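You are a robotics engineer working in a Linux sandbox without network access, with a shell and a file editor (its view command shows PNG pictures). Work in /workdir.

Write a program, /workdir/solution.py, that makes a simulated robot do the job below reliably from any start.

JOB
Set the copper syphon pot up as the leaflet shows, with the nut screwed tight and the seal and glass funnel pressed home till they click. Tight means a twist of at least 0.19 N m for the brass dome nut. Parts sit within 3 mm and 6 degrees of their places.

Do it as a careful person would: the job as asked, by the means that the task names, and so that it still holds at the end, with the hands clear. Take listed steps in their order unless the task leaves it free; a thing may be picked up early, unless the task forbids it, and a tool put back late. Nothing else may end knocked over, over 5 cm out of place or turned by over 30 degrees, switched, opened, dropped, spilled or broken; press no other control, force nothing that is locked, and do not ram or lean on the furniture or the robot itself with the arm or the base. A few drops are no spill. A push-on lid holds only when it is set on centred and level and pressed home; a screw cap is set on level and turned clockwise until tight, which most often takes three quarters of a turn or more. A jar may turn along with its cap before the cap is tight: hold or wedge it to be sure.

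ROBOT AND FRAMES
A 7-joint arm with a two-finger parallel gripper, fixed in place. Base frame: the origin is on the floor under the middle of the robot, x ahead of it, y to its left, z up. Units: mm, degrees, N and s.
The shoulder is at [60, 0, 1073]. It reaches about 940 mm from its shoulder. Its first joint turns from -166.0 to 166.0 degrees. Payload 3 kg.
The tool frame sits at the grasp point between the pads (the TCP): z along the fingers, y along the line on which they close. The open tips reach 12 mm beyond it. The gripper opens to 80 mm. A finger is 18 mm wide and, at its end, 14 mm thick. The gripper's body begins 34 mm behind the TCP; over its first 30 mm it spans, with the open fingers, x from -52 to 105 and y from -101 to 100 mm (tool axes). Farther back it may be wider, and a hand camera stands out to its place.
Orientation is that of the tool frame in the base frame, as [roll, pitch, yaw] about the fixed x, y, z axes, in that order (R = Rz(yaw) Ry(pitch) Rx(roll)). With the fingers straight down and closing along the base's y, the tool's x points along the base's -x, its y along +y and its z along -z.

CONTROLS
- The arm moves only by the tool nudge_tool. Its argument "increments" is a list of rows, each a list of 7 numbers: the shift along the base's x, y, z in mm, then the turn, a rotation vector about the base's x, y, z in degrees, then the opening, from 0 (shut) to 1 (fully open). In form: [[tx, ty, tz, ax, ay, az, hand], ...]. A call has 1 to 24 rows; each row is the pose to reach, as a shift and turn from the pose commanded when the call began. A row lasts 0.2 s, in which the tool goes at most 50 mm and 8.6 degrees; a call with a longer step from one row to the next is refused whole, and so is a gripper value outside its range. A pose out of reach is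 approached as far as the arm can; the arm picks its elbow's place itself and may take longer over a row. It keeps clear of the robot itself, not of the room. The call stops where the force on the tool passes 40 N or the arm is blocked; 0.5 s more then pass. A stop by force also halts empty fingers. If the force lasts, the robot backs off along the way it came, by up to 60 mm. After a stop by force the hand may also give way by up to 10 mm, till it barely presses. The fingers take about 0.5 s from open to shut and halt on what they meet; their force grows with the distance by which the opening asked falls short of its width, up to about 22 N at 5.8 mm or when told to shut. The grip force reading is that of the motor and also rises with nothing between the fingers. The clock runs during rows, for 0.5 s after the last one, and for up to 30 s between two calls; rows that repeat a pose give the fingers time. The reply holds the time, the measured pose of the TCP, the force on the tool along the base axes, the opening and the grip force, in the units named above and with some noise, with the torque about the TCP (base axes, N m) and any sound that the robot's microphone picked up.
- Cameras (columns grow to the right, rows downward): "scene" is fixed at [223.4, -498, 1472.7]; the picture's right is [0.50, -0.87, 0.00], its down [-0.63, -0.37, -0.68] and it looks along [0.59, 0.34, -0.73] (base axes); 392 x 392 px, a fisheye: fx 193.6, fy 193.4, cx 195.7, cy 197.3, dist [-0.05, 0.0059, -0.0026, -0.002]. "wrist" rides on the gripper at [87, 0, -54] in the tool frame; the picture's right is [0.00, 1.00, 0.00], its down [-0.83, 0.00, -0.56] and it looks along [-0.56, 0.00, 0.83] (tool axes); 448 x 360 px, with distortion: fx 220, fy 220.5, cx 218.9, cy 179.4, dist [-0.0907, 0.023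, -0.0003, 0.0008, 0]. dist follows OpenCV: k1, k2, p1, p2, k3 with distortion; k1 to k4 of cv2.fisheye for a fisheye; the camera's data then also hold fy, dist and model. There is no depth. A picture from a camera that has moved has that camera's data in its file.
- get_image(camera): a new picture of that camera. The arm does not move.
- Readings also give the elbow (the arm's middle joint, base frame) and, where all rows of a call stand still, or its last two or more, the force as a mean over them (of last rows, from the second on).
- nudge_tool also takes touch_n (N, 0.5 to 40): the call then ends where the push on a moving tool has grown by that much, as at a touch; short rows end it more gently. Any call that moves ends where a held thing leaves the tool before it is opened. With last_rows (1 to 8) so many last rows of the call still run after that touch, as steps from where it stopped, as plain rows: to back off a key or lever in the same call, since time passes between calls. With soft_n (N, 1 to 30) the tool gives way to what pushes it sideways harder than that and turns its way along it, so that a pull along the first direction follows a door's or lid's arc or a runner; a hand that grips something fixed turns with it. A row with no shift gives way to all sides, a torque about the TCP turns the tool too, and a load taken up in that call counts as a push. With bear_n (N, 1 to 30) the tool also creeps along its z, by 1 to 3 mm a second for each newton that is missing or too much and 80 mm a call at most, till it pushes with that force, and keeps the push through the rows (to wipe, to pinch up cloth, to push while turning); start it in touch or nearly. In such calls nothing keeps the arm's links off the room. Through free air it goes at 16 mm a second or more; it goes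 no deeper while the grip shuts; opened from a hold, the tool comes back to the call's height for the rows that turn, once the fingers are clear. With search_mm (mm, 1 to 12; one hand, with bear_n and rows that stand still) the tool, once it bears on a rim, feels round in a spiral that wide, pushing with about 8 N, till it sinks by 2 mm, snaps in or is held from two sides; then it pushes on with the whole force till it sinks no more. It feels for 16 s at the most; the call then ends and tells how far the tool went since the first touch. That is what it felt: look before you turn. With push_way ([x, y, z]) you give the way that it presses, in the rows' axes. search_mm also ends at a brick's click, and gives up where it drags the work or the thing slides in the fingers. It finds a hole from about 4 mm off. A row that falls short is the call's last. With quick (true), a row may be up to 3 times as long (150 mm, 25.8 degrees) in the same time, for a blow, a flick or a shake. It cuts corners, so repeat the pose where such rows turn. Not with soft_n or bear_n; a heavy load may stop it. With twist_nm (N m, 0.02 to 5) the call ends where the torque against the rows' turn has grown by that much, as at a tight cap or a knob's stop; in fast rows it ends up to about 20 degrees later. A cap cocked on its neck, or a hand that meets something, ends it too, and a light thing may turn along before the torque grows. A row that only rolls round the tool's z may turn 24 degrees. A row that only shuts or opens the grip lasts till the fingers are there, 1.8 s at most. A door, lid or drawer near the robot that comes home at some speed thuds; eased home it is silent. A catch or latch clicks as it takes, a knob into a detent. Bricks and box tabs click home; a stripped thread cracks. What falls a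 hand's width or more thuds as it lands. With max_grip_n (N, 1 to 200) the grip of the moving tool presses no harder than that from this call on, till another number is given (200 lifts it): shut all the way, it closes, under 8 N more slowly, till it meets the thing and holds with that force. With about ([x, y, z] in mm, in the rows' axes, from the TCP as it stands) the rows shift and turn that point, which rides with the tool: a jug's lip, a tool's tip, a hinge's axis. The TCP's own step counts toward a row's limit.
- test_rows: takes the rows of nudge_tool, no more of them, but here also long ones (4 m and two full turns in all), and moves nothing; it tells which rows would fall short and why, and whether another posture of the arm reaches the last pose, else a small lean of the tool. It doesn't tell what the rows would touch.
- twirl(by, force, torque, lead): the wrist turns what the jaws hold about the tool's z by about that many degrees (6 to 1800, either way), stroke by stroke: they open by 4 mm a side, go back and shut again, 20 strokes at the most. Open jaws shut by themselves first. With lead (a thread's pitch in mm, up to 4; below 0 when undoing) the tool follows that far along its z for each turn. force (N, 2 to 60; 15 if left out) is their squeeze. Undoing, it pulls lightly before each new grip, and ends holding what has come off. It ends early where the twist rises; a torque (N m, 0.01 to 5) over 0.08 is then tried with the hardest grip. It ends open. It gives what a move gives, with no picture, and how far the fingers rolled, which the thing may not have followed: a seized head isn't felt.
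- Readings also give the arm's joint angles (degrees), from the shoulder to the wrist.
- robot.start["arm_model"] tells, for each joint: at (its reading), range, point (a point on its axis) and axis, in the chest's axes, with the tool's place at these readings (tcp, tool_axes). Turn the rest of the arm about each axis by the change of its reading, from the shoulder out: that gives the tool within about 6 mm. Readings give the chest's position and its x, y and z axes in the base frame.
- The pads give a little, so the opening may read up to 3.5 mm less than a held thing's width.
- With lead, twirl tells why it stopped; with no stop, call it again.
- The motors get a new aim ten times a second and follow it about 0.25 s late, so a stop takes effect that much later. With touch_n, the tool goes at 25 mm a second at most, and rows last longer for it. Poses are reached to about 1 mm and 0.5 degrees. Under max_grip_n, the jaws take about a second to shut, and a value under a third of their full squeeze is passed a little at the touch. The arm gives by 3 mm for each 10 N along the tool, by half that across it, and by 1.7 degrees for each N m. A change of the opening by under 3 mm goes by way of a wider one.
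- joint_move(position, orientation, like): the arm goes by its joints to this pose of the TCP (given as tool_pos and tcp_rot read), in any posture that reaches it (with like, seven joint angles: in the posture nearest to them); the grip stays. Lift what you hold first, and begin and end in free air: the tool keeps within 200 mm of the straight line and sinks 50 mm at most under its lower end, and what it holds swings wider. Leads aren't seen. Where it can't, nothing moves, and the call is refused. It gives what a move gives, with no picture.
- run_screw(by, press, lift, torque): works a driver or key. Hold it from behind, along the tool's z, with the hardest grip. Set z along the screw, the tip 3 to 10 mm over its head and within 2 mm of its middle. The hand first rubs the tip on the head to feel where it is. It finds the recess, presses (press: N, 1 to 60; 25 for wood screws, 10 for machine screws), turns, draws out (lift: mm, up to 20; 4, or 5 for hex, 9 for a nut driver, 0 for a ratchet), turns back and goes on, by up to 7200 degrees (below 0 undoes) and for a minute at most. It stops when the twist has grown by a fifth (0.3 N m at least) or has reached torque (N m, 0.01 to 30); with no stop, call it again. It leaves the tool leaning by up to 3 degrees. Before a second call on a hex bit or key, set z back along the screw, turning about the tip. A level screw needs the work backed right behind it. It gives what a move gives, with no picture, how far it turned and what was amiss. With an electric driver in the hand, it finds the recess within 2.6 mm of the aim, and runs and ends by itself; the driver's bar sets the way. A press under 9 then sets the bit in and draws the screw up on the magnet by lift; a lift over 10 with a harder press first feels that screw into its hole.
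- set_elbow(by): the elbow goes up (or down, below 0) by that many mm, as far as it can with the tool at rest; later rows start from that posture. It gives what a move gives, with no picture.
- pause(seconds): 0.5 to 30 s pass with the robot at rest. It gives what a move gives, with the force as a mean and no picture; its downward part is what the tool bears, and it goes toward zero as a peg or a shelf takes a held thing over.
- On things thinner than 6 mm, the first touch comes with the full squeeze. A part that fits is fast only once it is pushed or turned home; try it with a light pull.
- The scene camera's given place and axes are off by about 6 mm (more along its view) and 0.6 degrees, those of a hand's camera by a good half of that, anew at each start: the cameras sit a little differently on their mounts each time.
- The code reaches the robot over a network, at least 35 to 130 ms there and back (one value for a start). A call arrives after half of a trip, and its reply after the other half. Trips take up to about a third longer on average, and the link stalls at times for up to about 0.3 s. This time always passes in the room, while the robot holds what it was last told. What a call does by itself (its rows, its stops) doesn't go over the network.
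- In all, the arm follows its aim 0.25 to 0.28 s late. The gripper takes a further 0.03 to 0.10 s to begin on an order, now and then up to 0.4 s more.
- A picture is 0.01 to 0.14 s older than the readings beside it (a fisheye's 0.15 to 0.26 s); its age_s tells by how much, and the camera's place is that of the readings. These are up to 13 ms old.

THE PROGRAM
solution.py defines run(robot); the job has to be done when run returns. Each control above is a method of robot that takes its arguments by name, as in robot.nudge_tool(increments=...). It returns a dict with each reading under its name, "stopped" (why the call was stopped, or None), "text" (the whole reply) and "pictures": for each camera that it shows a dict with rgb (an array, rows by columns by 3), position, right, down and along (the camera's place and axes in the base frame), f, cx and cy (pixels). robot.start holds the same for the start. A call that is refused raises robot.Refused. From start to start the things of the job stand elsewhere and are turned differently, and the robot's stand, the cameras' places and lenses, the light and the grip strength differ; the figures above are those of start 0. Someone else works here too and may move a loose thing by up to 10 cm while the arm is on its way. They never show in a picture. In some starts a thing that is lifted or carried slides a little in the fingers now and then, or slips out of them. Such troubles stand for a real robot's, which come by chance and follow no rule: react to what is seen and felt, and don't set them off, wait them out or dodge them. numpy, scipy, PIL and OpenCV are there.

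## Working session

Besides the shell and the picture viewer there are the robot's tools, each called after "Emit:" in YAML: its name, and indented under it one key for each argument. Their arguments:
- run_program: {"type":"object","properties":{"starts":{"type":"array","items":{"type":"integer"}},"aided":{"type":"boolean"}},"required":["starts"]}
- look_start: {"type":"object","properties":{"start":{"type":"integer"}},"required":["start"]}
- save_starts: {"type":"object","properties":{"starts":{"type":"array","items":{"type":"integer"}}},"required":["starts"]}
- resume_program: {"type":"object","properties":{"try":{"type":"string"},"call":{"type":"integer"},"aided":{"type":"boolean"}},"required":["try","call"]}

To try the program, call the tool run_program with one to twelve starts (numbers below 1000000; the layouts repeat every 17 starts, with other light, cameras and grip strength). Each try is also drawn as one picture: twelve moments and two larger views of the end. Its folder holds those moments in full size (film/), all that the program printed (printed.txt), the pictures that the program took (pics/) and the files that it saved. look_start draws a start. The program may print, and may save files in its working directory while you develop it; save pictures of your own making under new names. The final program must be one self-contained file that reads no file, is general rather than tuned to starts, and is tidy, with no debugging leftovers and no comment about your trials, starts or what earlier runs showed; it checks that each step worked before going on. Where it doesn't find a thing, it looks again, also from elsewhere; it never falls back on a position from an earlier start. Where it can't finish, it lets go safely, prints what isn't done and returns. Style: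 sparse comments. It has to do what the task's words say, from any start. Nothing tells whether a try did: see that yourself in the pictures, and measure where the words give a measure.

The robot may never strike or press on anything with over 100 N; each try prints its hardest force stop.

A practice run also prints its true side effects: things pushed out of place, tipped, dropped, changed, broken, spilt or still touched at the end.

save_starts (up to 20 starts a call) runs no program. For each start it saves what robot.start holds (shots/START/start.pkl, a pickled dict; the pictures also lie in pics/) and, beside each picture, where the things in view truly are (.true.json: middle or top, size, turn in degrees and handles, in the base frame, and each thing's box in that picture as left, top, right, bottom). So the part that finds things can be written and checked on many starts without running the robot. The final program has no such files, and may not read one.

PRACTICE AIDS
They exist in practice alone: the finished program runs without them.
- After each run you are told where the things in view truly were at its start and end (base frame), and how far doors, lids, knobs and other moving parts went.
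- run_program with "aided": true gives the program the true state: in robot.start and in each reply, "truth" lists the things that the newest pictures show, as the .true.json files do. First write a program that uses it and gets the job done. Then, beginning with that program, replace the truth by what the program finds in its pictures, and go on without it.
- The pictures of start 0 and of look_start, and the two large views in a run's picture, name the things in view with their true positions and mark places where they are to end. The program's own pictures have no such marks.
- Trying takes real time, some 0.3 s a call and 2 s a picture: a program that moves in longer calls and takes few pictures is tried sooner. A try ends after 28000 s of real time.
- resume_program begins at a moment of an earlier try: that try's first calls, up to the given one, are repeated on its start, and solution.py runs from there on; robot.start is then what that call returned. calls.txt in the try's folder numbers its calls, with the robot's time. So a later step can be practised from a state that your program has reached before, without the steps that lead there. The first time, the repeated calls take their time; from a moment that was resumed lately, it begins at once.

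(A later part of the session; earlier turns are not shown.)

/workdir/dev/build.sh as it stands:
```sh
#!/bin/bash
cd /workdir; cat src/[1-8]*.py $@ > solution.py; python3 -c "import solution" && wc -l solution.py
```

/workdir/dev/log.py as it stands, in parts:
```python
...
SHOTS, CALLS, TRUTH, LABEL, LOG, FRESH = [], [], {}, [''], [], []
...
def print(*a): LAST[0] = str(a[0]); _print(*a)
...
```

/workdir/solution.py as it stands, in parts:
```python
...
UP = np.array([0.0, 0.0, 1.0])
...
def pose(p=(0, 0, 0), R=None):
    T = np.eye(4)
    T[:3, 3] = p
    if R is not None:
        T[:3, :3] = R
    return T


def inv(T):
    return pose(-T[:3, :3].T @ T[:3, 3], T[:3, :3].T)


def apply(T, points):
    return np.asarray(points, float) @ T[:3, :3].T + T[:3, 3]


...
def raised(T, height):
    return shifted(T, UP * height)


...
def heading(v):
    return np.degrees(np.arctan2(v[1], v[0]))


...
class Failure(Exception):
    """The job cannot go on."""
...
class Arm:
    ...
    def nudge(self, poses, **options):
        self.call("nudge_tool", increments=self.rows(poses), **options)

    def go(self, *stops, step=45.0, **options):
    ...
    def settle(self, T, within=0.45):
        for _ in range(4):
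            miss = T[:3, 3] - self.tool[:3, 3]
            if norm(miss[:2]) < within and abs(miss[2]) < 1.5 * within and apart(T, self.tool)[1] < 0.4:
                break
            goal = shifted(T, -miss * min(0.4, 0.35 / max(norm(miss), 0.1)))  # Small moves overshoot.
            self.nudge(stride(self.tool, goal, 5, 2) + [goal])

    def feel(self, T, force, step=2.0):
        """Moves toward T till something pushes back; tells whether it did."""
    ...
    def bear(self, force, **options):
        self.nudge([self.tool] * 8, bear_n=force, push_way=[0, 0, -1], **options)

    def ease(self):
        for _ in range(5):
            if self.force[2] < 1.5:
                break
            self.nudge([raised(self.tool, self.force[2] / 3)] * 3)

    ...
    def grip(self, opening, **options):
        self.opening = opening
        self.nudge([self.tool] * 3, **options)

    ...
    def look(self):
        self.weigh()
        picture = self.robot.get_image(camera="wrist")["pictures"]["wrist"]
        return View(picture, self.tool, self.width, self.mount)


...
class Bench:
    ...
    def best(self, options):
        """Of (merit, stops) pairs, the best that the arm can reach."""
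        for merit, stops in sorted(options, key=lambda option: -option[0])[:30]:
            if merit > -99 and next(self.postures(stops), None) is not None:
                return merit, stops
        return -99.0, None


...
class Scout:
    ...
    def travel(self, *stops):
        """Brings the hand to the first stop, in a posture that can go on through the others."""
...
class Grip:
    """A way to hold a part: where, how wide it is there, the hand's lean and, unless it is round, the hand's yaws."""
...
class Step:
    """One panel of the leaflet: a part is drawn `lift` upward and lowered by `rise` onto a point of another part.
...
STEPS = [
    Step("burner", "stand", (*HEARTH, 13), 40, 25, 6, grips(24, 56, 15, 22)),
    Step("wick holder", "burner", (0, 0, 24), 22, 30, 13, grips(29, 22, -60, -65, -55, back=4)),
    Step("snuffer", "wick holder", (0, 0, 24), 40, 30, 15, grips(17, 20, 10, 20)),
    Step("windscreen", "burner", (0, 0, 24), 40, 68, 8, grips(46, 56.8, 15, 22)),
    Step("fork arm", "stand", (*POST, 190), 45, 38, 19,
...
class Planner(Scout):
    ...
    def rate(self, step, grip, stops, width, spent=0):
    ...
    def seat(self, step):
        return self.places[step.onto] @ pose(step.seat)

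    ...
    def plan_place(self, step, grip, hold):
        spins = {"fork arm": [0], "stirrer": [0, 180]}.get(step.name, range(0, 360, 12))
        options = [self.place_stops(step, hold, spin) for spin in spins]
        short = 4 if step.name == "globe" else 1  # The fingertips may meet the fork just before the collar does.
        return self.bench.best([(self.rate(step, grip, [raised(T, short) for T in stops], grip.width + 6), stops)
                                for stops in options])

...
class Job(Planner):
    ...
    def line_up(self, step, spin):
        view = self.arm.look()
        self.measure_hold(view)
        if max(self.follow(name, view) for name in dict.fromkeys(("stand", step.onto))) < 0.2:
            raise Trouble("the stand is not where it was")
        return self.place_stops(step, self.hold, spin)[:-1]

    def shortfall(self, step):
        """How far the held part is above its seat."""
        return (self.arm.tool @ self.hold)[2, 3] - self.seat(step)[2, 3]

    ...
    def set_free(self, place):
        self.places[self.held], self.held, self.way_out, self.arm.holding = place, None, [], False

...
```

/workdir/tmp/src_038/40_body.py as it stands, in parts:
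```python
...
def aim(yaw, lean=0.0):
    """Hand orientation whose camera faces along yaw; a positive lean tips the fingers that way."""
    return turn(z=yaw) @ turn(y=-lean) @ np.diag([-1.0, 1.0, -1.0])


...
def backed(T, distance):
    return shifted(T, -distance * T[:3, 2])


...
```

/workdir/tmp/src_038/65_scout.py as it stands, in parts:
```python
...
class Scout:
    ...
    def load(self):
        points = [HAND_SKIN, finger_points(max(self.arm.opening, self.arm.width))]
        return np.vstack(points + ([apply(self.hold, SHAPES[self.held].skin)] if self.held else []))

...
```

```bash
cd /workdir; python3 - <<'E'
import pickle,glob,numpy as np
for f in sorted(glob.glob('runs/0[34][0-9]_*/calls.pkl')):
    if int(f[5:8])<36: continue
    C=pickle.load(open(f,'rb'))
    s=[]
    for i,(n,l,kw,x) in enumerate(C):
        h=x.get('heard')
        if h and any(k in str(h) for k in ('snap','click','pop')):
            o={k:v for k,v in kw.items() if k in('bear_n','touch_n','search_mm')}
            s.append(f"{l.split()[0][:4]}:{h}:{list(o.items())}z{x['tool_pos'][2]:.0f}")
    print(f[5:-10],' | '.join(s).replace("'",'').replace('[(','').replace(')]',' '))
E
```

```text
036_start50 
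036_start51 
036_start52 
036_start53 
037_start54 seal:snap:touch_n, 3 z974 | funn:snap:touch_n, 3 z1072
037_start55 seal:snap:touch_n, 3 z974 | funn:snap:touch_n, 3 z1072
037_start56 seal:snap:touch_n, 3 z974 | funn:snap:touch_n, 3 z1072
037_start57 seal:snap:touch_n, 3 z974 | funn:snap:touch_n, 3 z1072
037_start58 seal:snap:touch_n, 3 z974 | funn:snap:bear_n, 5 z1073
037_start59 
037_start60 seal:snap:bear_n, 5 z975 | funn:snap:touch_n, 3 z1073
037_start61 
037_start62 seal:snap:touch_n, 3 z974 | funn:snap:touch_n, 3 z1073
037_start63 seal:snap:touch_n, 3 z974 | funn:snap:touch_n, 3 z1072
037_start64 seal:snap:touch_n, 3 z974 | funn:snap:bear_n, 5 z1072
037_start65 seal:snap:touch_n, 3 z974 | funn:snap:touch_n, 3 z1073
038_start66 seal:snap:touch_n, 3 z975 | funn:snap:touch_n, 3 z1072
038_start67 seal:snap:touch_n, 3 z974 | funn:snap:bear_n, 5 z1072
038_start68 seal:snap:touch_n, 3 z975 | funn:snap:touch_n, 3 z1073
038_start69 seal:snap:bear_n, 5 z975 | funn:snap:bear_n, 5 z1072
038_start70 seal:snap:touch_n, 3 z974 | funn:snap:bear_n, 5 z1072
038_start71 seal:snap:bear_n, 5 z975 | funn:snap:bear_n, 5 z1072
038_start76 seal:snap:touch_n, 3 z974 | funn:snap:bear_n, 5 z1072
038_start78 seal:snap:touch_n, 3 z974 | funn:snap:touch_n, 3 z1072
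039_start72 seal:snap:touch_n, 3 z974 | funn:snap:touch_n, 3 z1072
039_start73 seal:snap:touch_n, 3 z979 | funn:snap:bear_n, 5 z1072
039_start74 seal:snap:touch_n, 3 z975 | funn:snap:touch_n, 3 z1072
039_start75 seal:snap:touch_n, 3 z978 | funn:snap:touch_n, 3 z1072
039_start77 seal:snap:bear_n, 5 z975 | funn:snap:touch_n, 3 z1073
039_start79 seal:snap:touch_n, 3 z974 | funn:snap:touch_n, 3 z1073
039_start80 seal:snap:touch_n, 3 z974 | funn:snap:touch_n, 3 z1073
039_start81 seal:snap:touch_n, 3 z975 | funn:snap:bear_n, 5 z1072
039_start82 seal:snap:touch_n, 3 z975 | funn:snap:touch_n, 3 z1072
039_start83 seal:snap:touch_n, 3 z974 | funn:snap:touch_n, 3 z1072
039_start84 seal:snap:touch_n, 3 z975 | funn:snap:touch_n, 3 z1072
039_start85 seal:snap:touch_n, 3 z974 | funn:snap:touch_n, 3 z1073
041_start101 
041_start97 seal:snap:touch_n, 3 z975 | funn:snap:bear_n, 5 z1072
042_start101 seal:snap:touch_n, 3 z974 | funn:snap:touch_n, 3 z1073
042_start86 seal:snap:touch_n, 3 z974 | funn:snap:bear_n, 5 z1072
042_start87 seal:snap:touch_n, 3 z974 | funn:snap:touch_n, 3 z1073
042_start88 seal:snap:touch_n, 3 z976 | funn:snap:bear_n, 5 z1072
042_start89 seal:snap:touch_n, 3 z974 | funn:snap:bear_n, 5 z1072
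042_start90 seal:snap:touch_n, 3 z975 | funn:snap:touch_n, 3 z1073
042_start91 seal:snap:bear_n, 5 z974 | funn:snap:touch_n, 3 z1072
042_start92 seal:snap:touch_n, 3 z980 | funn:snap:touch_n, 3 z1072
042_start93 seal:snap:touch_n, 3 z974 | funn:snap, pop:bear_n, 5 z1072
042_start94 seal:snap:touch_n, 3 z974 | funn:snap:touch_n, 3 z1072
042_start95 seal:snap:touch_n, 3 z979 | funn:snap:bear_n, 5 z1073
042_start96 seal:snap:touch_n, 3 z975 | funn:snap:touch_n, 3 z1073
```

```bash
cd /workdir; cat src/20_parts.py; python3 - <<'E'
import pickle,glob,numpy as np
for f in sorted(glob.glob('runs/0[234][0-9]_*/calls.pkl')):
    try: C=pickle.load(open(f,'rb'))
    except Exception: continue
    prev=None
    for i,c in enumerate(C):
        if len(c)!=4: break
        n,l,kw,x=c
        h=x.get('heard')
        if h and 'snap' in str(h) and l.startswith('funnel') and 'bear_n' in kw:
            print(f[5:-10],h,kw['bear_n'],'from',round(prev['tool_pos'][2]-x['tool_pos'][2],1),'F',np.round(x['mean force'],1),x['moment'])
        if 'tool_pos' in x: prev=x
E
```

```text
# ---------------------------------------------------------------- the parts

TABLE_HEIGHT = 750.0
POST, HEARTH, TUBE = (-58, 0), (18, 0), (68, 36)
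PLINTH, BOARD_TOP = 18.0, 20.0
FORK_OUTLINE = (arc(0, 0, 13.8, 40, 320, 15) + arc(76, 0, 32.8, 195.8, 318, 12) + [(93, -21)]
                + arc(76, 0, 23.8, -62, -298, 20) + [(93, 21)] + arc(76, 0, 32.8, 42, 164.2, 12))
PADDLE = [(-4.5, 84), (4.5, 84), (11, 104), (11, 132), (8, 138.5), (3, 140), (-3, 140), (-8, 138.5), (-11, 132), (-11, 104)]
POST_SOLID = Lathe([(0, 18), (15.5, 18), (15.5, 21), (10, 26), (8.2, 44), (11.6, 75), (12.4, 105), (12, 134), (8.1, 168),
                    (8.1, 187), (12.8, 187), (12.8, 190), (0, 190)], POST)
CRADLE_SOLID = Lathe([(8, 20), (13.5, 20), (13.5, 120), (8, 120)], (-40, 20))

SHAPES = {
    "stand": Shape(
        Prism([rounded(87.5, 57.3, 23), arc(*HEARTH, 29.6, 360, 10, 36)], 4, PLINTH),
        Lathe([(0, 4), (31, 4), (31, 13), (0, 13)], HEARTH),
        POST_SOLID,
        Prism([square(*POST, 6)], 190, 198.5),
        Lathe([(0, 198), (3.9, 198), (3.9, 208), (2.9, 209.2), (0, 209.2)], POST),
        Lathe([(7, 18), (9.3, 18), (9.3, 60), (7, 60)], TUBE)),
    "board": Shape(Prism([rounded(115, 56, 8)], 0, BOARD_TOP), CRADLE_SOLID),
    "burner": Shape(Lathe([(0, 0), (26.8, 0), (28, 1.2), (28, 24), (24.4, 24), (24.4, 29), (23.4, 31.4), (18.2, 33.8),
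                           (13.2, 34.6), (13.2, 38.2), (8.6, 38.2), (7.5, 36.5), (7.5, 18), (0, 18)])),
    "wick holder": Shape(Lathe([(0, 0), (6.5, 0), (6.5, 14), (11, 14), (11, 24.1), (5.4, 24.1), (5.4, 33.7), (3.7, 33.7),
                                (3.7, 38.5), (0, 38.5)])),
    "snuffer": Shape(Lathe([(0, 19), (7.4, 19), (7.4, 0), (9.9, 0), (9.9, 18), (8.8, 20.2), (6.7, 22), (3, 22.8), (0, 23)])),
    "windscreen": Shape(Lathe([(25.4, 0), (28.1, 0), (28.1, 54), (25.4, 54)])),
    "fork arm": Shape(Prism([FORK_OUTLINE, square(0, 0, 6.5)[::-1]], 0, 8.9)),
    "nut": Shape(Lathe([(0, 12), (4.8, 12), (4.8, 0), (10.7, 0), (13, 2.4), (13, 14.5), (12.1, 16.9), (9.3, 20.2), (4.6, 21.9),
                        (0, 22)]), core=Lathe([(0, 0), (9, 0), (9, 12), (13, 12), (13, 17), (9, 22), (0, 22)])),
    "globe": Shape(
        Lathe([(0, 0)] + arc(0, 39, 39.8, -75, 62, 14) + [(18.3, 93), (0, 93)], glass=True),
        Lathe([(16.8, 93.5), (22.2, 93.5), (22.2, 100.5), (27.8, 100.5), (27.8, 112), (16.8, 112)])),
    "seal": Shape(Lathe([(7.6, 0), (13.7, 0), (16, 11), (20.7, 11), (20.7, 20.1), (9.6, 20.1), (7.6, 17.8)])),
    "funnel": Shape(
        Lathe([(0, 0), (6.7, 0), (6.7, 98), (0, 98)], glass=True),
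        Lathe([(0, 98), (12.8, 98), (12.8, 107), (0, 107)]),
        Lathe([(7, 107), (12, 107), (22, 110), (30, 116), (34, 124), (35.9, 135), (35.9, 209.3), (34, 209.3), (33.6, 134),
               (32, 125), (27.5, 118.5), (21, 113), (7, 109)], glass=True),
        Lathe(np.add(rounded(1.3, 1.65, 0.9), (35, 209.3)))),
    "filter": Shape(Lathe([(0, 0), (3, 0), (3, 16.5), (18.7, 16.5), (18.7, 19), (2.4, 21), (2.4, 81.3), (6.7, 81.3), (6.7, 93),
                           (5.2, 95), (0, 95)])),
    "lid": Shape(Lathe([(0, 0), (31, 0), (31, 7.3), (37.4, 7.3), (37.4, 9.8), (25.2, 13.1), (10, 15), (4.8, 16), (4.8, 17.6),
                        (8.3, 17.6), (8.3, 27.3), (0, 27.3)])),
    "stirrer": Shape(Lathe([(0, 0), (5, 0), (5, 85), (0, 85)]), Prism([PADDLE], -2, 2, axes=(0, 2, 1))),
}
ON_BOARD = {"wick holder": (-14, -34, 6), "globe": (60, -12, 12), "funnel": (-40, 20, 22), "filter": (-92, -28, 5),
            "stirrer": (14, 36, 3)}
ON_TABLE = ["windscreen", "burner", "lid", "fork arm", "seal", "nut", "snuffer"]
# The slants at which a loose part can lie, each with the greatest slant from which it settles there.
RESTS = {"windscreen": {0: 32, 90: 180}, "burner": {0: 45, 90: 100, 146: 150, 180: 180}, "lid": {0: 75, 149: 152, 180: 180},
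         "fork arm": {0: 180}, "seal": {0: 33, 58: 75, 90: 100, 180: 180}, "nut": {0: 30, 72: 82, 90: 102, 180: 180},
         "snuffer": {0: 24, 90: 104, 180: 180}}
LEANS = {name: range(18, max(rests), 18) or (-18, -9, 9, 18) for name, rests in RESTS.items()}  # against something else
COPPER = (0.53, -0.56)  # logarithms of red and of blue over green
TINTS = {"burner": COPPER, "lid": COPPER, "fork arm": COPPER, "windscreen": (0.3, -0.3), "seal": (0.85, -0.25),
         "nut": (0.29, -0.8), "snuffer": (0.11, -0.11)}
023_start2 snap 5 from 1.1 F [-0.7 -1.   3.2] [-0.02, 0.11, -0.02]
023_start6 snap 5 from 1.0 F [-0.6 -0.5  2.9] [0.06, -0.01, 0.01]
027_start17 snap 5 from 1.3 F [ 0.2 -0.1  3.1] [-0.11, 0.02, -0.03]
027_start20 snap 5 from 4.3 F [-1.2 -0.5  2.6] [-0.01, 0.03, 0.0]
027_start21 snap 5 from 0.9 F [-0.6 -0.3  2.8] [-0.01, -0.05, 0.02]
027_start32 snap 5 from 1.1 F [-1.3 -0.8  3.2] [-0.07, 0.08, 0.0]
027_start33 snap 5 from 1.0 F [-1.  -0.8  3.1] [0.0, -0.01, 0.02]
034_start35 snap 5 from 1.3 F [ 0.2 -0.1  2.8] [-0.05, 0.0, -0.04]
034_start36 snap 5 from 1.3 F [ 0.2 -0.1  3.1] [-0.05, -0.04, 0.02]
034_start39 snap 5 from 1.2 F [-0.2 -0.4  3. ] [-0.05, 0.0, 0.03]
037_start58 snap 5 from 3.6 F [-0.9 -0.5  2.6] [-0.11, 0.05, -0.01]
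037_start64 snap 5 from 0.6 F [2.  1.2 3.1] [0.04, -0.15, -0.04]
038_start67 snap 5 from 1.1 F [-0.2  0.2  3.2] [-0.03, 0.07, -0.01]
038_start69 snap 5 from 1.1 F [0.3 0.1 3.2] [-0.01, 0.0, -0.02]
038_start70 snap 5 from 1.2 F [-0.1 -0.1  3. ] [-0.09, 0.04, -0.01]
038_start71 snap 5 from 1.2 F [-0.6  0.2  3.2] [0.0, 0.05, -0.01]
038_start76 snap 5 from 0.9 F [-0.6 -0.5  2.9] [-0.01, 0.02, -0.05]
039_start73 snap 5 from 1.0 F [-0.3 -1.5  3.2] [-0.17, -0.01, 0.03]
039_start81 snap 5 from 1.1 F [-0.5 -0.5  2.7] [0.0, 0.02, -0.04]
041_start97 snap 5 from 1.2 F [0.4 0.  3.1] [-0.15, -0.04, 0.02]
042_start86 snap 5 from 1.1 F [-0.5 -0.4  2.9] [-0.01, 0.05, -0.02]
042_start88 snap 5 from 1.3 F [-0.6  0.3  3.2] [0.03, 0.05, 0.0]
042_start89 snap 5 from 1.2 F [0.1 0.  3.1] [-0.02, 0.02, -0.01]
042_start93 snap, pop 5 from 6.2 F [-0.6 -0.9  1.8] [-0.04, 0.12, 0.02]
042_start95 snap 5 from 1.2 F [-0.1 -0.3  3. ] [-0.02, 0.08, 0.02]
```

```bash
cd /workdir; cat src/60_bench.py; cat src/65_scout.py
```

```text
# ---------------------------------------------------------------- keeping clear

BACKDROP = Shape(Prism([[(135, 0), (520, 0), (520, 290), (290, 290)]], -30, 450, axes=(1, 2, 0)),
                 Prism([[(290, 0), (520, 0), (520, 290), (290, 290)]], -400, -30, axes=(1, 2, 0)))


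class Bench:
    """What stands on the table, and how much room it leaves the arm."""

    def __init__(self, chain):
        self.chain, self.places, self.table = chain, {}, TABLE_HEIGHT

    def things(self, *skip):
        return [(SHAPES[name], place) for name, place in self.places.items() if name not in skip]

    def vacant(self, name, spots):
        """Which spots have the table, the stand or the board right under them, and leave room for this thing."""
        free, borne = np.ones(len(spots), bool), spots[:, 2] < self.table + 1
        if "stand" in self.places and name != "stand":
            free = BACKDROP.distance(apply(inv(self.places["stand"]), spots + 5 * UP)) > 0
        for shape, place in self.things(name):
            local = apply(inv(place), spots)
            if shape.round:
                free &= (norm(local[:, :2]) > shape.hi[0] + 5) | (local[:, 2] < -10)
            else:
                free &= shape.distance(local + 5 * UP) > 3
                borne |= (shape.distance(local - 2 * UP) < 0) & (shape.distance(local + 2 * UP) > 1)
        return free & borne

    def gap(self, points, skip=(), girth=None):
        girth = np.zeros(len(points)) if girth is None else girth
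        gap = min(60.0, (points[:, 2] - girth).min() - self.table)
        lo, hi = points.min(0), points.max(0)
        behind = [(BACKDROP, self.places["stand"])] if "stand" in self.places else []
        for shape, place in self.things(*skip) + behind:
            middle, reach = apply(place, shape.middle), gap + girth.max()
            if norm(middle - np.clip(middle, lo, hi)) - shape.radius < reach:
                local = apply(inv(place), points)
                near = ((local > shape.lo - reach) & (local < shape.hi + reach)).all(1)
                if near.any():
                    gap = min(gap, (shape.distance(local[near]) - girth[near]).min())
        return gap

    def room(self, T, width, name):
        """Clearance of the hand as it works on a part; its fingertips may come close to what is below."""
        fingers = apply(T, finger_points(width))
        if self.gap(fingers, [name]) < 0.3:
            return -1.0
        return min(self.gap(apply(T, HAND_SKIN), [name]), 2 * self.gap(fingers + 10 * UP, [name]))

    def trace(self, stops, q):
        """The arm's clearances along a path and the posture at its end; no posture if the joints can't follow."""
        gaps = []
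        for T in [stops[0]] + [T for A, B in zip(stops, stops[1:]) for T in stride(A, B, 20, 6)]:
            q = self.chain.solve(T, q)
            if q is None or (gaps and self.chain.slack(q) < 2):
                return np.array([-99.0]), None
            gaps.append(self.gap(self.chain.links(q), girth=Chain.GIRTH))
        return np.array(gaps), q

    def detours(self, A, B):
        def via(T, rise, inward):
            top = max(A[2, 3], B[2, 3]) + rise
            return shifted(T, np.r_[-inward * unit(T[:2, 3] - self.chain.shoulder[:2]), top - T[2, 3]])

        ways = [[A, B]]
        for rise, inward in itertools.product((0, 50, 110, 180, 260, 340), (0, 60, 130, 220)):
            a, b = via(A, rise, inward), via(B, rise, inward)
            ways += [[A, a, B], [A, b, B], [A, a, b, B]]
            if inward:
                ways += [[A, via(A, rise, 0), b, B], [A, a, via(B, rise, 0), B]]
        ways = [way for way in ways if all(self.chain.stretch(T) < 714 for T in way)]
        return sorted(ways, key=lambda way: sum(apart(*leg)[0] + 30 for leg in zip(way, way[1:])))

    def route(self, A, q, stops, load):
        """A clear way from A to the first stop, in a posture that can go on through the other stops."""
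        ends = [(T[:3, 3], 0.9 * self.gap(apply(T, load)) - 1) for T in (A, stops[0])]
        gaps = {}

        def clear(T, margin):
            key = T.round(3).tobytes()
            if key not in gaps:
                gaps[key] = self.gap(apply(T, load))
            return gaps[key] >= min(margin, *(gap + 0.1 * norm(T[:3, 3] - p) for p, gap in ends))

        ways, tries = self.detours(A, stops[0]), 0
        for margin, way in itertools.product((28, 14, 6), ways):
            if all(clear(T, margin) for leg in zip(way, way[1:]) for T in stride(*leg, 18, 6)[::-1]):
                room, there = self.trace(way, q)
                if there is not None and room.min() > min(15, room[0] - 2) and self.trace(stops, there)[0].min() > 12:
                    return way[1:]
                tries += 1
                if tries > 9:
                    break
        return None

    def perches(self, T, q, load):
        """Poses high over the table: with the hand turned as at T, then with the whole arm raised from posture q."""
        out, drop = T[:2, 3] - self.chain.shoulder[:2], -(load @ T[2, :3]).min()
        for height, radius in itertools.product((400, 330, 260, 470), (min(norm(out), 620), 540, 690, 460)):
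            yield pose((*(self.chain.shoulder[:2] + unit(out) * radius), self.table + height + drop), T[:3, :3])
        for rise in (22, 30, 15, 38):
            yield self.chain.forward(q - rise * np.eye(7)[1])[0]

    def postures(self, stops):
        """The postures in which the arm can work through these stops."""
        for q in self.chain.postures(stops[0]):
            gaps, end = self.trace(stops, q)
            if gaps.min() > 20 and min(self.chain.slack(q), self.chain.slack(end)) > 8:
                yield q

    def can_swing(self, q, goal, load):
        return all(self.gap(apply(self.chain.forward(leg)[0], load)) > 45 and self.gap(self.chain.links(leg), girth=Chain.GIRTH) > 35
                   for leg in np.linspace(q, goal, int(abs(goal - q).max() / 6) + 2))

    def change_posture(self, A, q, stops, load):
        """A way up from A, and a posture to swing into there that leads down to the stops."""
        ways = filter(None, (self.route(A, q, [T], load) for T in self.perches(A, q, load)))
        ups = [(way, self.trace([A, *way], q)[1]) for way in itertools.islice(ways, 4)]
        for goal in self.postures(stops):
            for T in self.perches(stops[0], goal, load):
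                high = self.trace([stops[0], T], goal)[1]
                if high is not None and self.chain.slack(high) > min(12, self.chain.slack(goal) - 2):
                    way = next((way for way, up in ups if self.can_swing(up, high, load)), None)
                    if way and self.route(T, high, stops, load):
                        return way, high
        raise Trouble("no clear way")

    def best(self, options):
        """Of (merit, stops) pairs, the best that the arm can reach."""
        for merit, stops in sorted(options, key=lambda option: -option[0])[:30]:
            if merit > -99 and next(self.postures(stops), None) is not None:
                return merit, stops
        return -99.0, None


# ---------------------------------------------------------------- finding things

BEARINGS = (45, 0, 90, -45, 135, -90)
# Hand places from the stand, in axes that point away from the robot, with the hand's yaw and lean.
VANTAGES = [((-131, 160, 350), -45, -10), ((-25, 171, 370), -85, 0), ((-128, -118, 350), 45, 10),
            ((-36, 42, 370), 140, -15), ((-56, 20, 370), 190, 0)]
LOOKOUTS = [((-130, 0, 0), 0, 0), ((-60, 90, 0), -60, 0), ((-60, -90, 0), 60, 0), ((-40, 0, 40), 170, -10)]
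SURE, CERTAIN = 0.33, 0.42  # shares of matching edges


class Scout:
    """Moves the hand about and keeps the map of the table up to date."""

    def __init__(self, robot):
        self.robot, self.arm = robot, Arm(robot)
        self.bench = Bench(self.arm.chain)
        self.places = self.bench.places
        self.held = self.hold = None
        self.homes = []

    def load(self):
        points = [HAND_SKIN, finger_points(max(self.arm.opening, self.arm.width))]
        return np.vstack(points + ([apply(self.hold, SHAPES[self.held].skin)] if self.held else []))

    def travel(self, *stops):
        """Brings the hand to the first stop, in a posture that can go on through the others."""
        arm, bench, load = self.arm, self.bench, self.load()
        for _ in range(3):
            way = bench.route(arm.tool, arm.joints, stops, load)
            if way:
                return arm.go(*way, step=35 if self.held else 45)
            way, posture = bench.change_posture(arm.tool, arm.joints, stops, load)
            arm.go(*way)
            arm.swing(posture)
        raise Trouble("no clear way")

    def fit(self, name, T, views, shift, turns=(0, 0, 0), R=np.eye(3), **options):
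        """The pose near T that suits the pictures best, and how well it does (0 to 1)."""
        shape, others = SHAPES[name], self.bench.things(name)
        if self.held not in (None, name):
            others.append((SHAPES[self.held], views[0].tool @ self.hold))
        turns = (*turns[:2], 0 if shape.round and abs(T[2, 2]) > 0.95 else turns[2])
        return refine(shape, T, views, freedom(shift, turns, R), others, **options)

    def fit_level(self, name, T, views, spread, spin, **options):
        """Fits a thing whose height is known. One level look tells too little about how far off it is."""
        sight = unit(apply(T, SHAPES[name].middle) - views[0].eye)
        depth = spread if len(views) > 1 or sight[2] < -0.45 else 0.1
        axes = turn(z=heading(sight))
        offsets = (0, -2.5, 2.5) if name == "funnel" and depth > 2 else (0,)  # Its thin rim has near false matches.
        fits = [self.fit(name, shifted(T, d * axes[:, 0]), views, (depth, spread, 0), (0, 0, spin), axes, **options) for d in offsets]
        return max(fits, key=lambda fit: fit[1] - 0.01 * norm((fit[0] - T)[:3, 3]))

    def rank(self, name, starts, views, spread):
        """Guesses at where a thing is, fitted to the pictures: (share, pose), the best first."""
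        shape, fits = SHAPES[name], []
        for T in starts:
            first = np.clip(0.8 * spread * views[0].focal[0] / norm(T[:3, 3] - views[0].eye), 4, 12)
            T, share = self.fit_level(name, T, views, spread, 6, reaches=(first, first / 2, 2.5, 2, 1.5))
            if name in TINTS and len(starts) > 1:
                share *= np.exp(-(max(0, norm(tint(shape, T, views) - TINTS[name]) - 0.18) / 0.2) ** 2)
            fits.append((share, T))
        return sorted(fits, key=lambda fit: -fit[0])

    def settle_on(self, name, starts, views, spread):
        return next((T for share, T in self.rank(name, starts, views, spread) if share > SURE), None)

    def sightings(self, name, views, around, reach, count, slants=None):
        """Searches the pictures for a thing upright on the table or, given slants, fallen anywhere."""
        shape, starts = SHAPES[name], []
        step, vacant = np.clip(shape.radius / 7, min(3.5, reach / 10), 10), lambda spots: self.bench.vacant(name, spots)
        for level, slant in itertools.product((0, PLINTH, BOARD_TOP), slants) if slants else [(0, 0)]:
            def search(views, around, reach, step, yaws, count):
                centre = np.array([*around[:2], self.bench.table + level])
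                return scan(shape, views, centre, reach, step, [shape.lying(slant, yaw) for yaw in yaws], vacant, count)

            if shape.round:
                starts += search(views, around, reach, step, range(0, 360, 20) if slant % 180 else [0], count)
                continue
            for T in search(views[:3], around, reach, step, range(0, 360, 9), count + 2):
                starts += search(views, apply(T, shape.middle), 2 * step, step / 2.5, heading(T[:3, 0]) + np.arange(-9, 10, 3), 1)
        return self.rank(name, starts, views, step if shape.round else step / 2.5)

    def spot(self, name, views, around, reach):
        for share, T in self.sightings(name, views, around, reach, 6):
            if share > SURE:
                self.places[name] = T
                return True
        return False

    def check(self, name, views, guesses=()):
        """Measures a thing anew where the map has it; tells whether it is still there."""
        place = self.settle_on(name, [self.places[name], *guesses], views, 3)
        if place is not None:
            self.places[name] = place
        return place is not None

    def tour(self, vantages, move):
        stand, views = self.places["stand"][:3, 3], []
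        for offset, yaw, lean in vantages:
            move(pose(stand + turn(z=heading(stand)) @ offset, aim(heading(stand) + yaw, lean)))
            views.append(self.arm.look())
        return views

    def survey(self):
        arm, places = self.arm, self.places
        arm.go(raised(arm.tool, max(0, TABLE_HEIGHT + 400 - arm.tool[2, 3])))
        for bearing in BEARINGS:
            arm.go(pose(turn(z=bearing) @ [565, 0, TABLE_HEIGHT + 450], aim(bearing)))
            views = [arm.look()]
            if self.spot("stand", views, turn(z=bearing) @ [700, 0, 0], 330):
                break
        else:
            raise Trouble("the stand is not found")
        views += self.tour(VANTAGES, arm.go)
        arm.mount = calibrate(views, arm.mount)
        places["stand"] = self.fit("stand", places["stand"], views, (8, 8, 10), (0, 0, 6), reaches=(6, 4, 3, 2, 1.5, 1.5))[0]
        if abs(places["stand"][2, 3] - TABLE_HEIGHT) > 2.5:
            self.bench.table = places["stand"][2, 3]
        places["stand"][2, 3] = self.bench.table
        for extra in (None, (40, 0, -30), (-70, 0, 30)):
            if extra:
                views = self.tour([(np.add(offset, extra) + 30 * UP, yaw + 20, lean) for offset, yaw, lean in VANTAGES], arm.go)
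            self.take_stock(views)
            if len(places) == len(SHAPES):
                self.homes = [places[name][:3, 3] for name in ON_TABLE]
                return
        raise Trouble("not found: " + ", ".join(name for name in SHAPES if name not in places))

    def take_stock(self, views):
        places, middle = self.places, self.places["stand"][:3, 3]
        if "board" not in places:
            self.spot("board", views, middle, 360)
        for name, offset in ON_BOARD.items():
            if name not in places and "board" in places:
                guess = places["board"] @ pose(offset)
                place = self.settle_on(name, [guess], views, 3)
                places[name] = guess if place is None else place
        for name in ON_TABLE:
            if name not in places:
                self.spot(name, views, middle, 380)

    def refresh(self, views, but):
        """Notes which of the other loose things in these pictures have been moved."""
        for name in ["board", *ON_TABLE]:
            before = self.places.get(name)
            if name == but or before is None or before[2, 3] > self.bench.table + 5:
                continue
            in_sight = sum(view.sees(apply(before, SHAPES[name].skin)).mean() for view in views) > 1.6
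            if in_sight and not self.check(name, views) and self.spot(name, views, before[:3, 3], 110) and name == "board":
                for part, offset in ON_BOARD.items():
                    if part in self.places and apart(self.places[part], before @ pose(offset))[0] < 8:
                        self.places[part] = self.places["board"] @ pose(offset)

    def peer(self, name, middle, views):
        """A close look at a part, from a side that these views lack."""
        options, load = [], self.load()
        for yaw, lean, back in itertools.product(range(0, 360, 20), (0, 20), (45, 85, 135, 200)):
            T = backed(pose(middle, aim(yaw, lean)), back + SHAPES[name].radius)
            ends = np.array([middle, (T @ self.arm.mount)[:3, 3]])
            if self.bench.gap(apply(T, load)) > 15 and self.arm.chain.stretch(T) < 700:
                hidden = any(shape.hides(apply(inv(place), ends[:1]), apply(inv(place), ends[1]), 4)[0]
                             for shape, place in self.bench.things(name))
                novelty = min([100, *(abs(wrap(yaw - facing(view.tool))) for view in views)])
                options.append((novelty + 150 * (not hidden) - 0.4 * back - 0.1 * abs(wrap(yaw - heading(middle))), [T]))
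        stops = self.bench.best(options)[1]
        if stops is None:
            raise Trouble("it cannot be seen from near")
        self.travel(*stops)
        return self.arm.look()

    def judge(self, name, views, middle):
        """How a part lies near this point; it may lean on something."""
        fits = self.sightings(name, views, middle, 22, 2, RESTS[name])
        for _, T in fits[:3] + self.sightings(name, views, middle, 22, 1, LEANS[name])[:3]:
            T, share = self.fit(name, T, views, (3, 3, 4), (10, 10, 10), reaches=(8, 6, 4, 3, 2, 1.5))
            fits.append((share / 1.1 - 0.02, T))
        return sorted(fits, key=lambda fit: -fit[0])

    def inspect(self, name, T):
        """Looks closely where a part seems to be; tells whether it is there, and notes how it lies."""
        before, self.places[name] = self.places[name], T
        self.arm.opening = 80
        middle, views = apply(T, SHAPES[name].middle), []
        while len(views) < 3:
            views.append(self.peer(name, middle, views))
            fits = self.judge(name, views, middle) if len(views) > 1 else []
            if fits and not any(other > 0.85 * fits[0][0] and T[:3, 2] @ fits[0][1][:3, 2] < 0.8 for other, T in fits):
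                break
        found = bool(fits) and fits[0][0] > CERTAIN
        self.places[name] = fits[0][1] if found else before
        return found

    def seek(self, name, around=None, guesses=()):
        """Finds a thing that has left its place: at one of the guesses, else round about a point."""
        around, views, tried = self.places[name][:3, 3] if around is None else around, [], []
        height = max(self.bench.table + 330, around[2] + SHAPES[name].hi[2] + 130 if guesses else 0)
        for offset, yaw, lean in LOOKOUTS:
            T = pose(turn(z=heading(around)) @ offset + (*around[:2], height), aim(heading(around) + yaw, lean))
            try:
                self.travel(shifted(T, 150 * T[:3, 1]) if self.held else T)  # It looks past what it holds.
            except Trouble:
                continue
            views.append(self.arm.look())
            if len(views) < 2:
                continue
            self.refresh(views, name)
            place = self.settle_on(name, [*guesses] + [self.places[name]] * (name not in RESTS), views, 3)
            if place is not None:
                self.places[name] = place
                return views
            if name not in RESTS:
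                if self.spot(name, views, around, 80 * len(views)):
                    return views
                continue
            for slants, reach in [(RESTS[name], 80 * len(views))] + [(LEANS[name], 150)] * (len(views) == 3):
                for share, T in self.sightings(name, views, around, reach, 4, slants)[:6]:
                    middle = apply(T, SHAPES[name].middle)
                    if share > 0.8 * SURE and all(norm(middle - other) > 18 for other in tried):
                        tried.append(middle)
                        if self.inspect(name, T):
                            return views
        raise Trouble("it is not found")
```

```bash
cd /workdir; cat src/40_body.py | head -60; cat > dev/x_pop.py <<'E'

# ---- experiment: fast arrival of the funnel, and ways to mend a pop
STEPS[:] = [s for s in STEPS if s.name in ('fork arm', 'nut', 'globe', 'seal', 'funnel')]
_place = Job.place
def P(job, what):
    a = job.arm; print(what, a.reply.get('heard'), np.round(a.tool[2, 3], 1), np.round(a.force, 1).tolist())
def tz(job):
    job.arm.look(); return {n: (round(TRUTH[n]['centre'][2], 1), TRUTH[n]['tilt']) for n in ('globe', 'seal', 'funnel') if n in FRESH}
def place(self, step):
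    if step.name != 'funnel': return _place(self, step)
    arm = self.arm
    stops = self.plan_place(step, self.grip, self.hold)[1]
    spin = heading((inv(self.seat(step)) @ stops[-2] @ self.hold)[:3, 0])
    self.travel(*stops)
    *above, home = self.line_up(step, spin)
    arm.settle(raised(home, 105)); arm.feel(raised(home, 15), 3)
    if self.shortfall(step) > 20: arm.bear(3); arm.feel(raised(home, 15), 3)
    f = [5, 5, 8, 12][int(abs(self.robot.start['wrist_force'][0] * 10 + self.robot.start['wrist_force'][1] * 10)) % 4]
    arm.bear(f); P(self, f'bear {f}')
    k = 0
    while arm.clicks != 1 and k < 4:
        k += 1
        arm.ease(); base = arm.tool
        foot = (arm.tool @ self.hold)[:3, 3] + UP * 98
        arm.nudge([raised(base, 4 * k), raised(base, 4 * k)], quick=True); P(self, f'jerk {4 * k}')
        arm.feel(raised(base, -3), 3); P(self, ' down')
    if arm.clicks != 1: raise Failure('no pop')
    print(tz(self)); arm.bear(20); P(self, 'bear 20'); arm.ease(); base = arm.tool
    arm.go(raised(base, 15), step=3); P(self, 'lift'); print(tz(self))
    arm.feel(raised(base, -5), 3); P(self, 'feel'); arm.bear(8); P(self, 'bear 8')
    if arm.clicks == 1: arm.bear(25); P(self, 'bear 25')
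    arm.ease(); arm.holding = False
    arm.grip(80); P(self, 'open'); print(tz(self))
    if arm.clicks == 1:
        arm.grip(0); arm.bear(10); P(self, 'regrip bear 10'); arm.ease(); arm.grip(80)
    self.set_free(self.seat(step)); arm.go(backed(arm.tool, 55), step=15)
    if arm.clicks == 1:
        seal = self.places['seal']; opts = []
        for lean, back, h, yaw in itertools.product((-90, -85), (9, 11), (21,), range(0, 360, 10)):
            G = backed(pose(apply(seal, (0, 0, h)), aim(yaw, lean)), back)
            st = [backed(G, 70), G]
            opts.append((self.rate(Step('seal', 0, 0, 0, 0, 0, 0), Grip(0, 0, -90), st, 52), st))
        m, st = self.bench.best(opts); print('side', m)
        if st:
            arm.opening = 56; self.travel(*st); arm.settle(st[0]); arm.feel(st[1], 4, 4); arm.settle(st[1]); arm.grip(0); print('w', arm.width)
            arm.bear(6); P(self, 'side bear 6'); arm.bear(12); P(self, 'side bear 12'); arm.ease(); arm.grip(56); arm.go(st[0], step=10)
    raise Failure('done')
Job.place = place
E
cp solution.py tmp/solution_042.py; dev/build.sh dev/log.py dev/x_pop.py
```

```text
# ---------------------------------------------------------------- the robot's body

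PALM = [(20, -34), (-20, -34), (-21, -50), (-31, -92), (-31, -100), (-20, -126), (20, -126), (31, -100), (31, -92), (21, -50)]
HAND_SKIN = Shape(
    Prism([PALM], -102, 102, axes=(0, 2, 1)),
    Prism([[(-53, -40), (-53, -92), (-20, -92), (-20, -40)]], -21, 21, axes=(0, 2, 1)),
    Prism([[(99, -45), (74, -61), (90, -84), (114, -68)]], -21, 21, axes=(0, 2, 1)),
    Prism([[(90, -66), (28, -94), (28, -106), (90, -80)]], -8, 8, axes=(0, 2, 1)),
    Prism([[(-32, -90), (32, -90), (32, 0), (-32, 0)]], -170, -122),
    Lathe([(0, -200), (48, -200), (48, -118), (0, -118)])).skin
PALM_SKIN = HAND_SKIN[(abs(HAND_SKIN[:, 1]) < 40) & (HAND_SKIN[:, 2] > -65)]
FINGER_SKIN = Prism([FINGER[::-1]], -9.5, 9.5, axes=(1, 2, 0)).skin(4)


def aim(yaw, lean=0.0):
    """Hand orientation whose camera faces along yaw; a positive lean tips the fingers that way."""
    return turn(z=yaw) @ turn(y=-lean) @ np.diag([-1.0, 1.0, -1.0])


def facing(T):
    """The hand's yaw, unwound so that the last joint stays within its range."""
    outward = heading(T[:2, 3]) + 45
    return outward + wrap(heading(T[:3, 1]) - 90 - outward)


def stride(A, B, step, degrees=5.0, eased=False):
    """Poses from A (left out) to B."""
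    spin = facing(B) - facing(A)
    spin = wrap(spin) if abs(spin) > 320 else spin
    unspun = pose(B[:3, 3], turn(z=-spin) @ B[:3, :3])
    distance, angle = apart(A, unspun)
    count = max(distance / step, np.hypot(spin, angle) / degrees, 1e-3)
    shares = np.linspace(0, 1, int(np.ceil(count * 1.5 if eased else count)) + 1)[1:]
    poses = []
    for s in shares ** 2 * (3 - 2 * shares) if eased else shares:
        T = blend(A, unspun, s)
        poses.append(pose(T[:3, 3], turn(z=s * spin) @ T[:3, :3]))
    return poses


def backed(T, distance):
    return shifted(T, -distance * T[:3, 2])


def finger_points(width):
    finger = FINGER_SKIN + [0, width / 2, 0]
    return np.vstack([finger, finger * [1, -1, 1]])


def headroom(T):
    """The height of a level that the hand and wrist only just clear."""
    return T[2, 3] + min((HAND_SKIN @ T[2, :3]).min() - 3, (FINGER_SKIN @ T[2, :3]).min() - 0.6, -207 * T[2, 2] - 130)


class Chain:
    """The arm's kinematics."""
    GIRTH = np.array([35, 35, 50, 55, 52, 42, 35, 57, 57, 70])

    def __init__(self, start):
1791 solution.py
```

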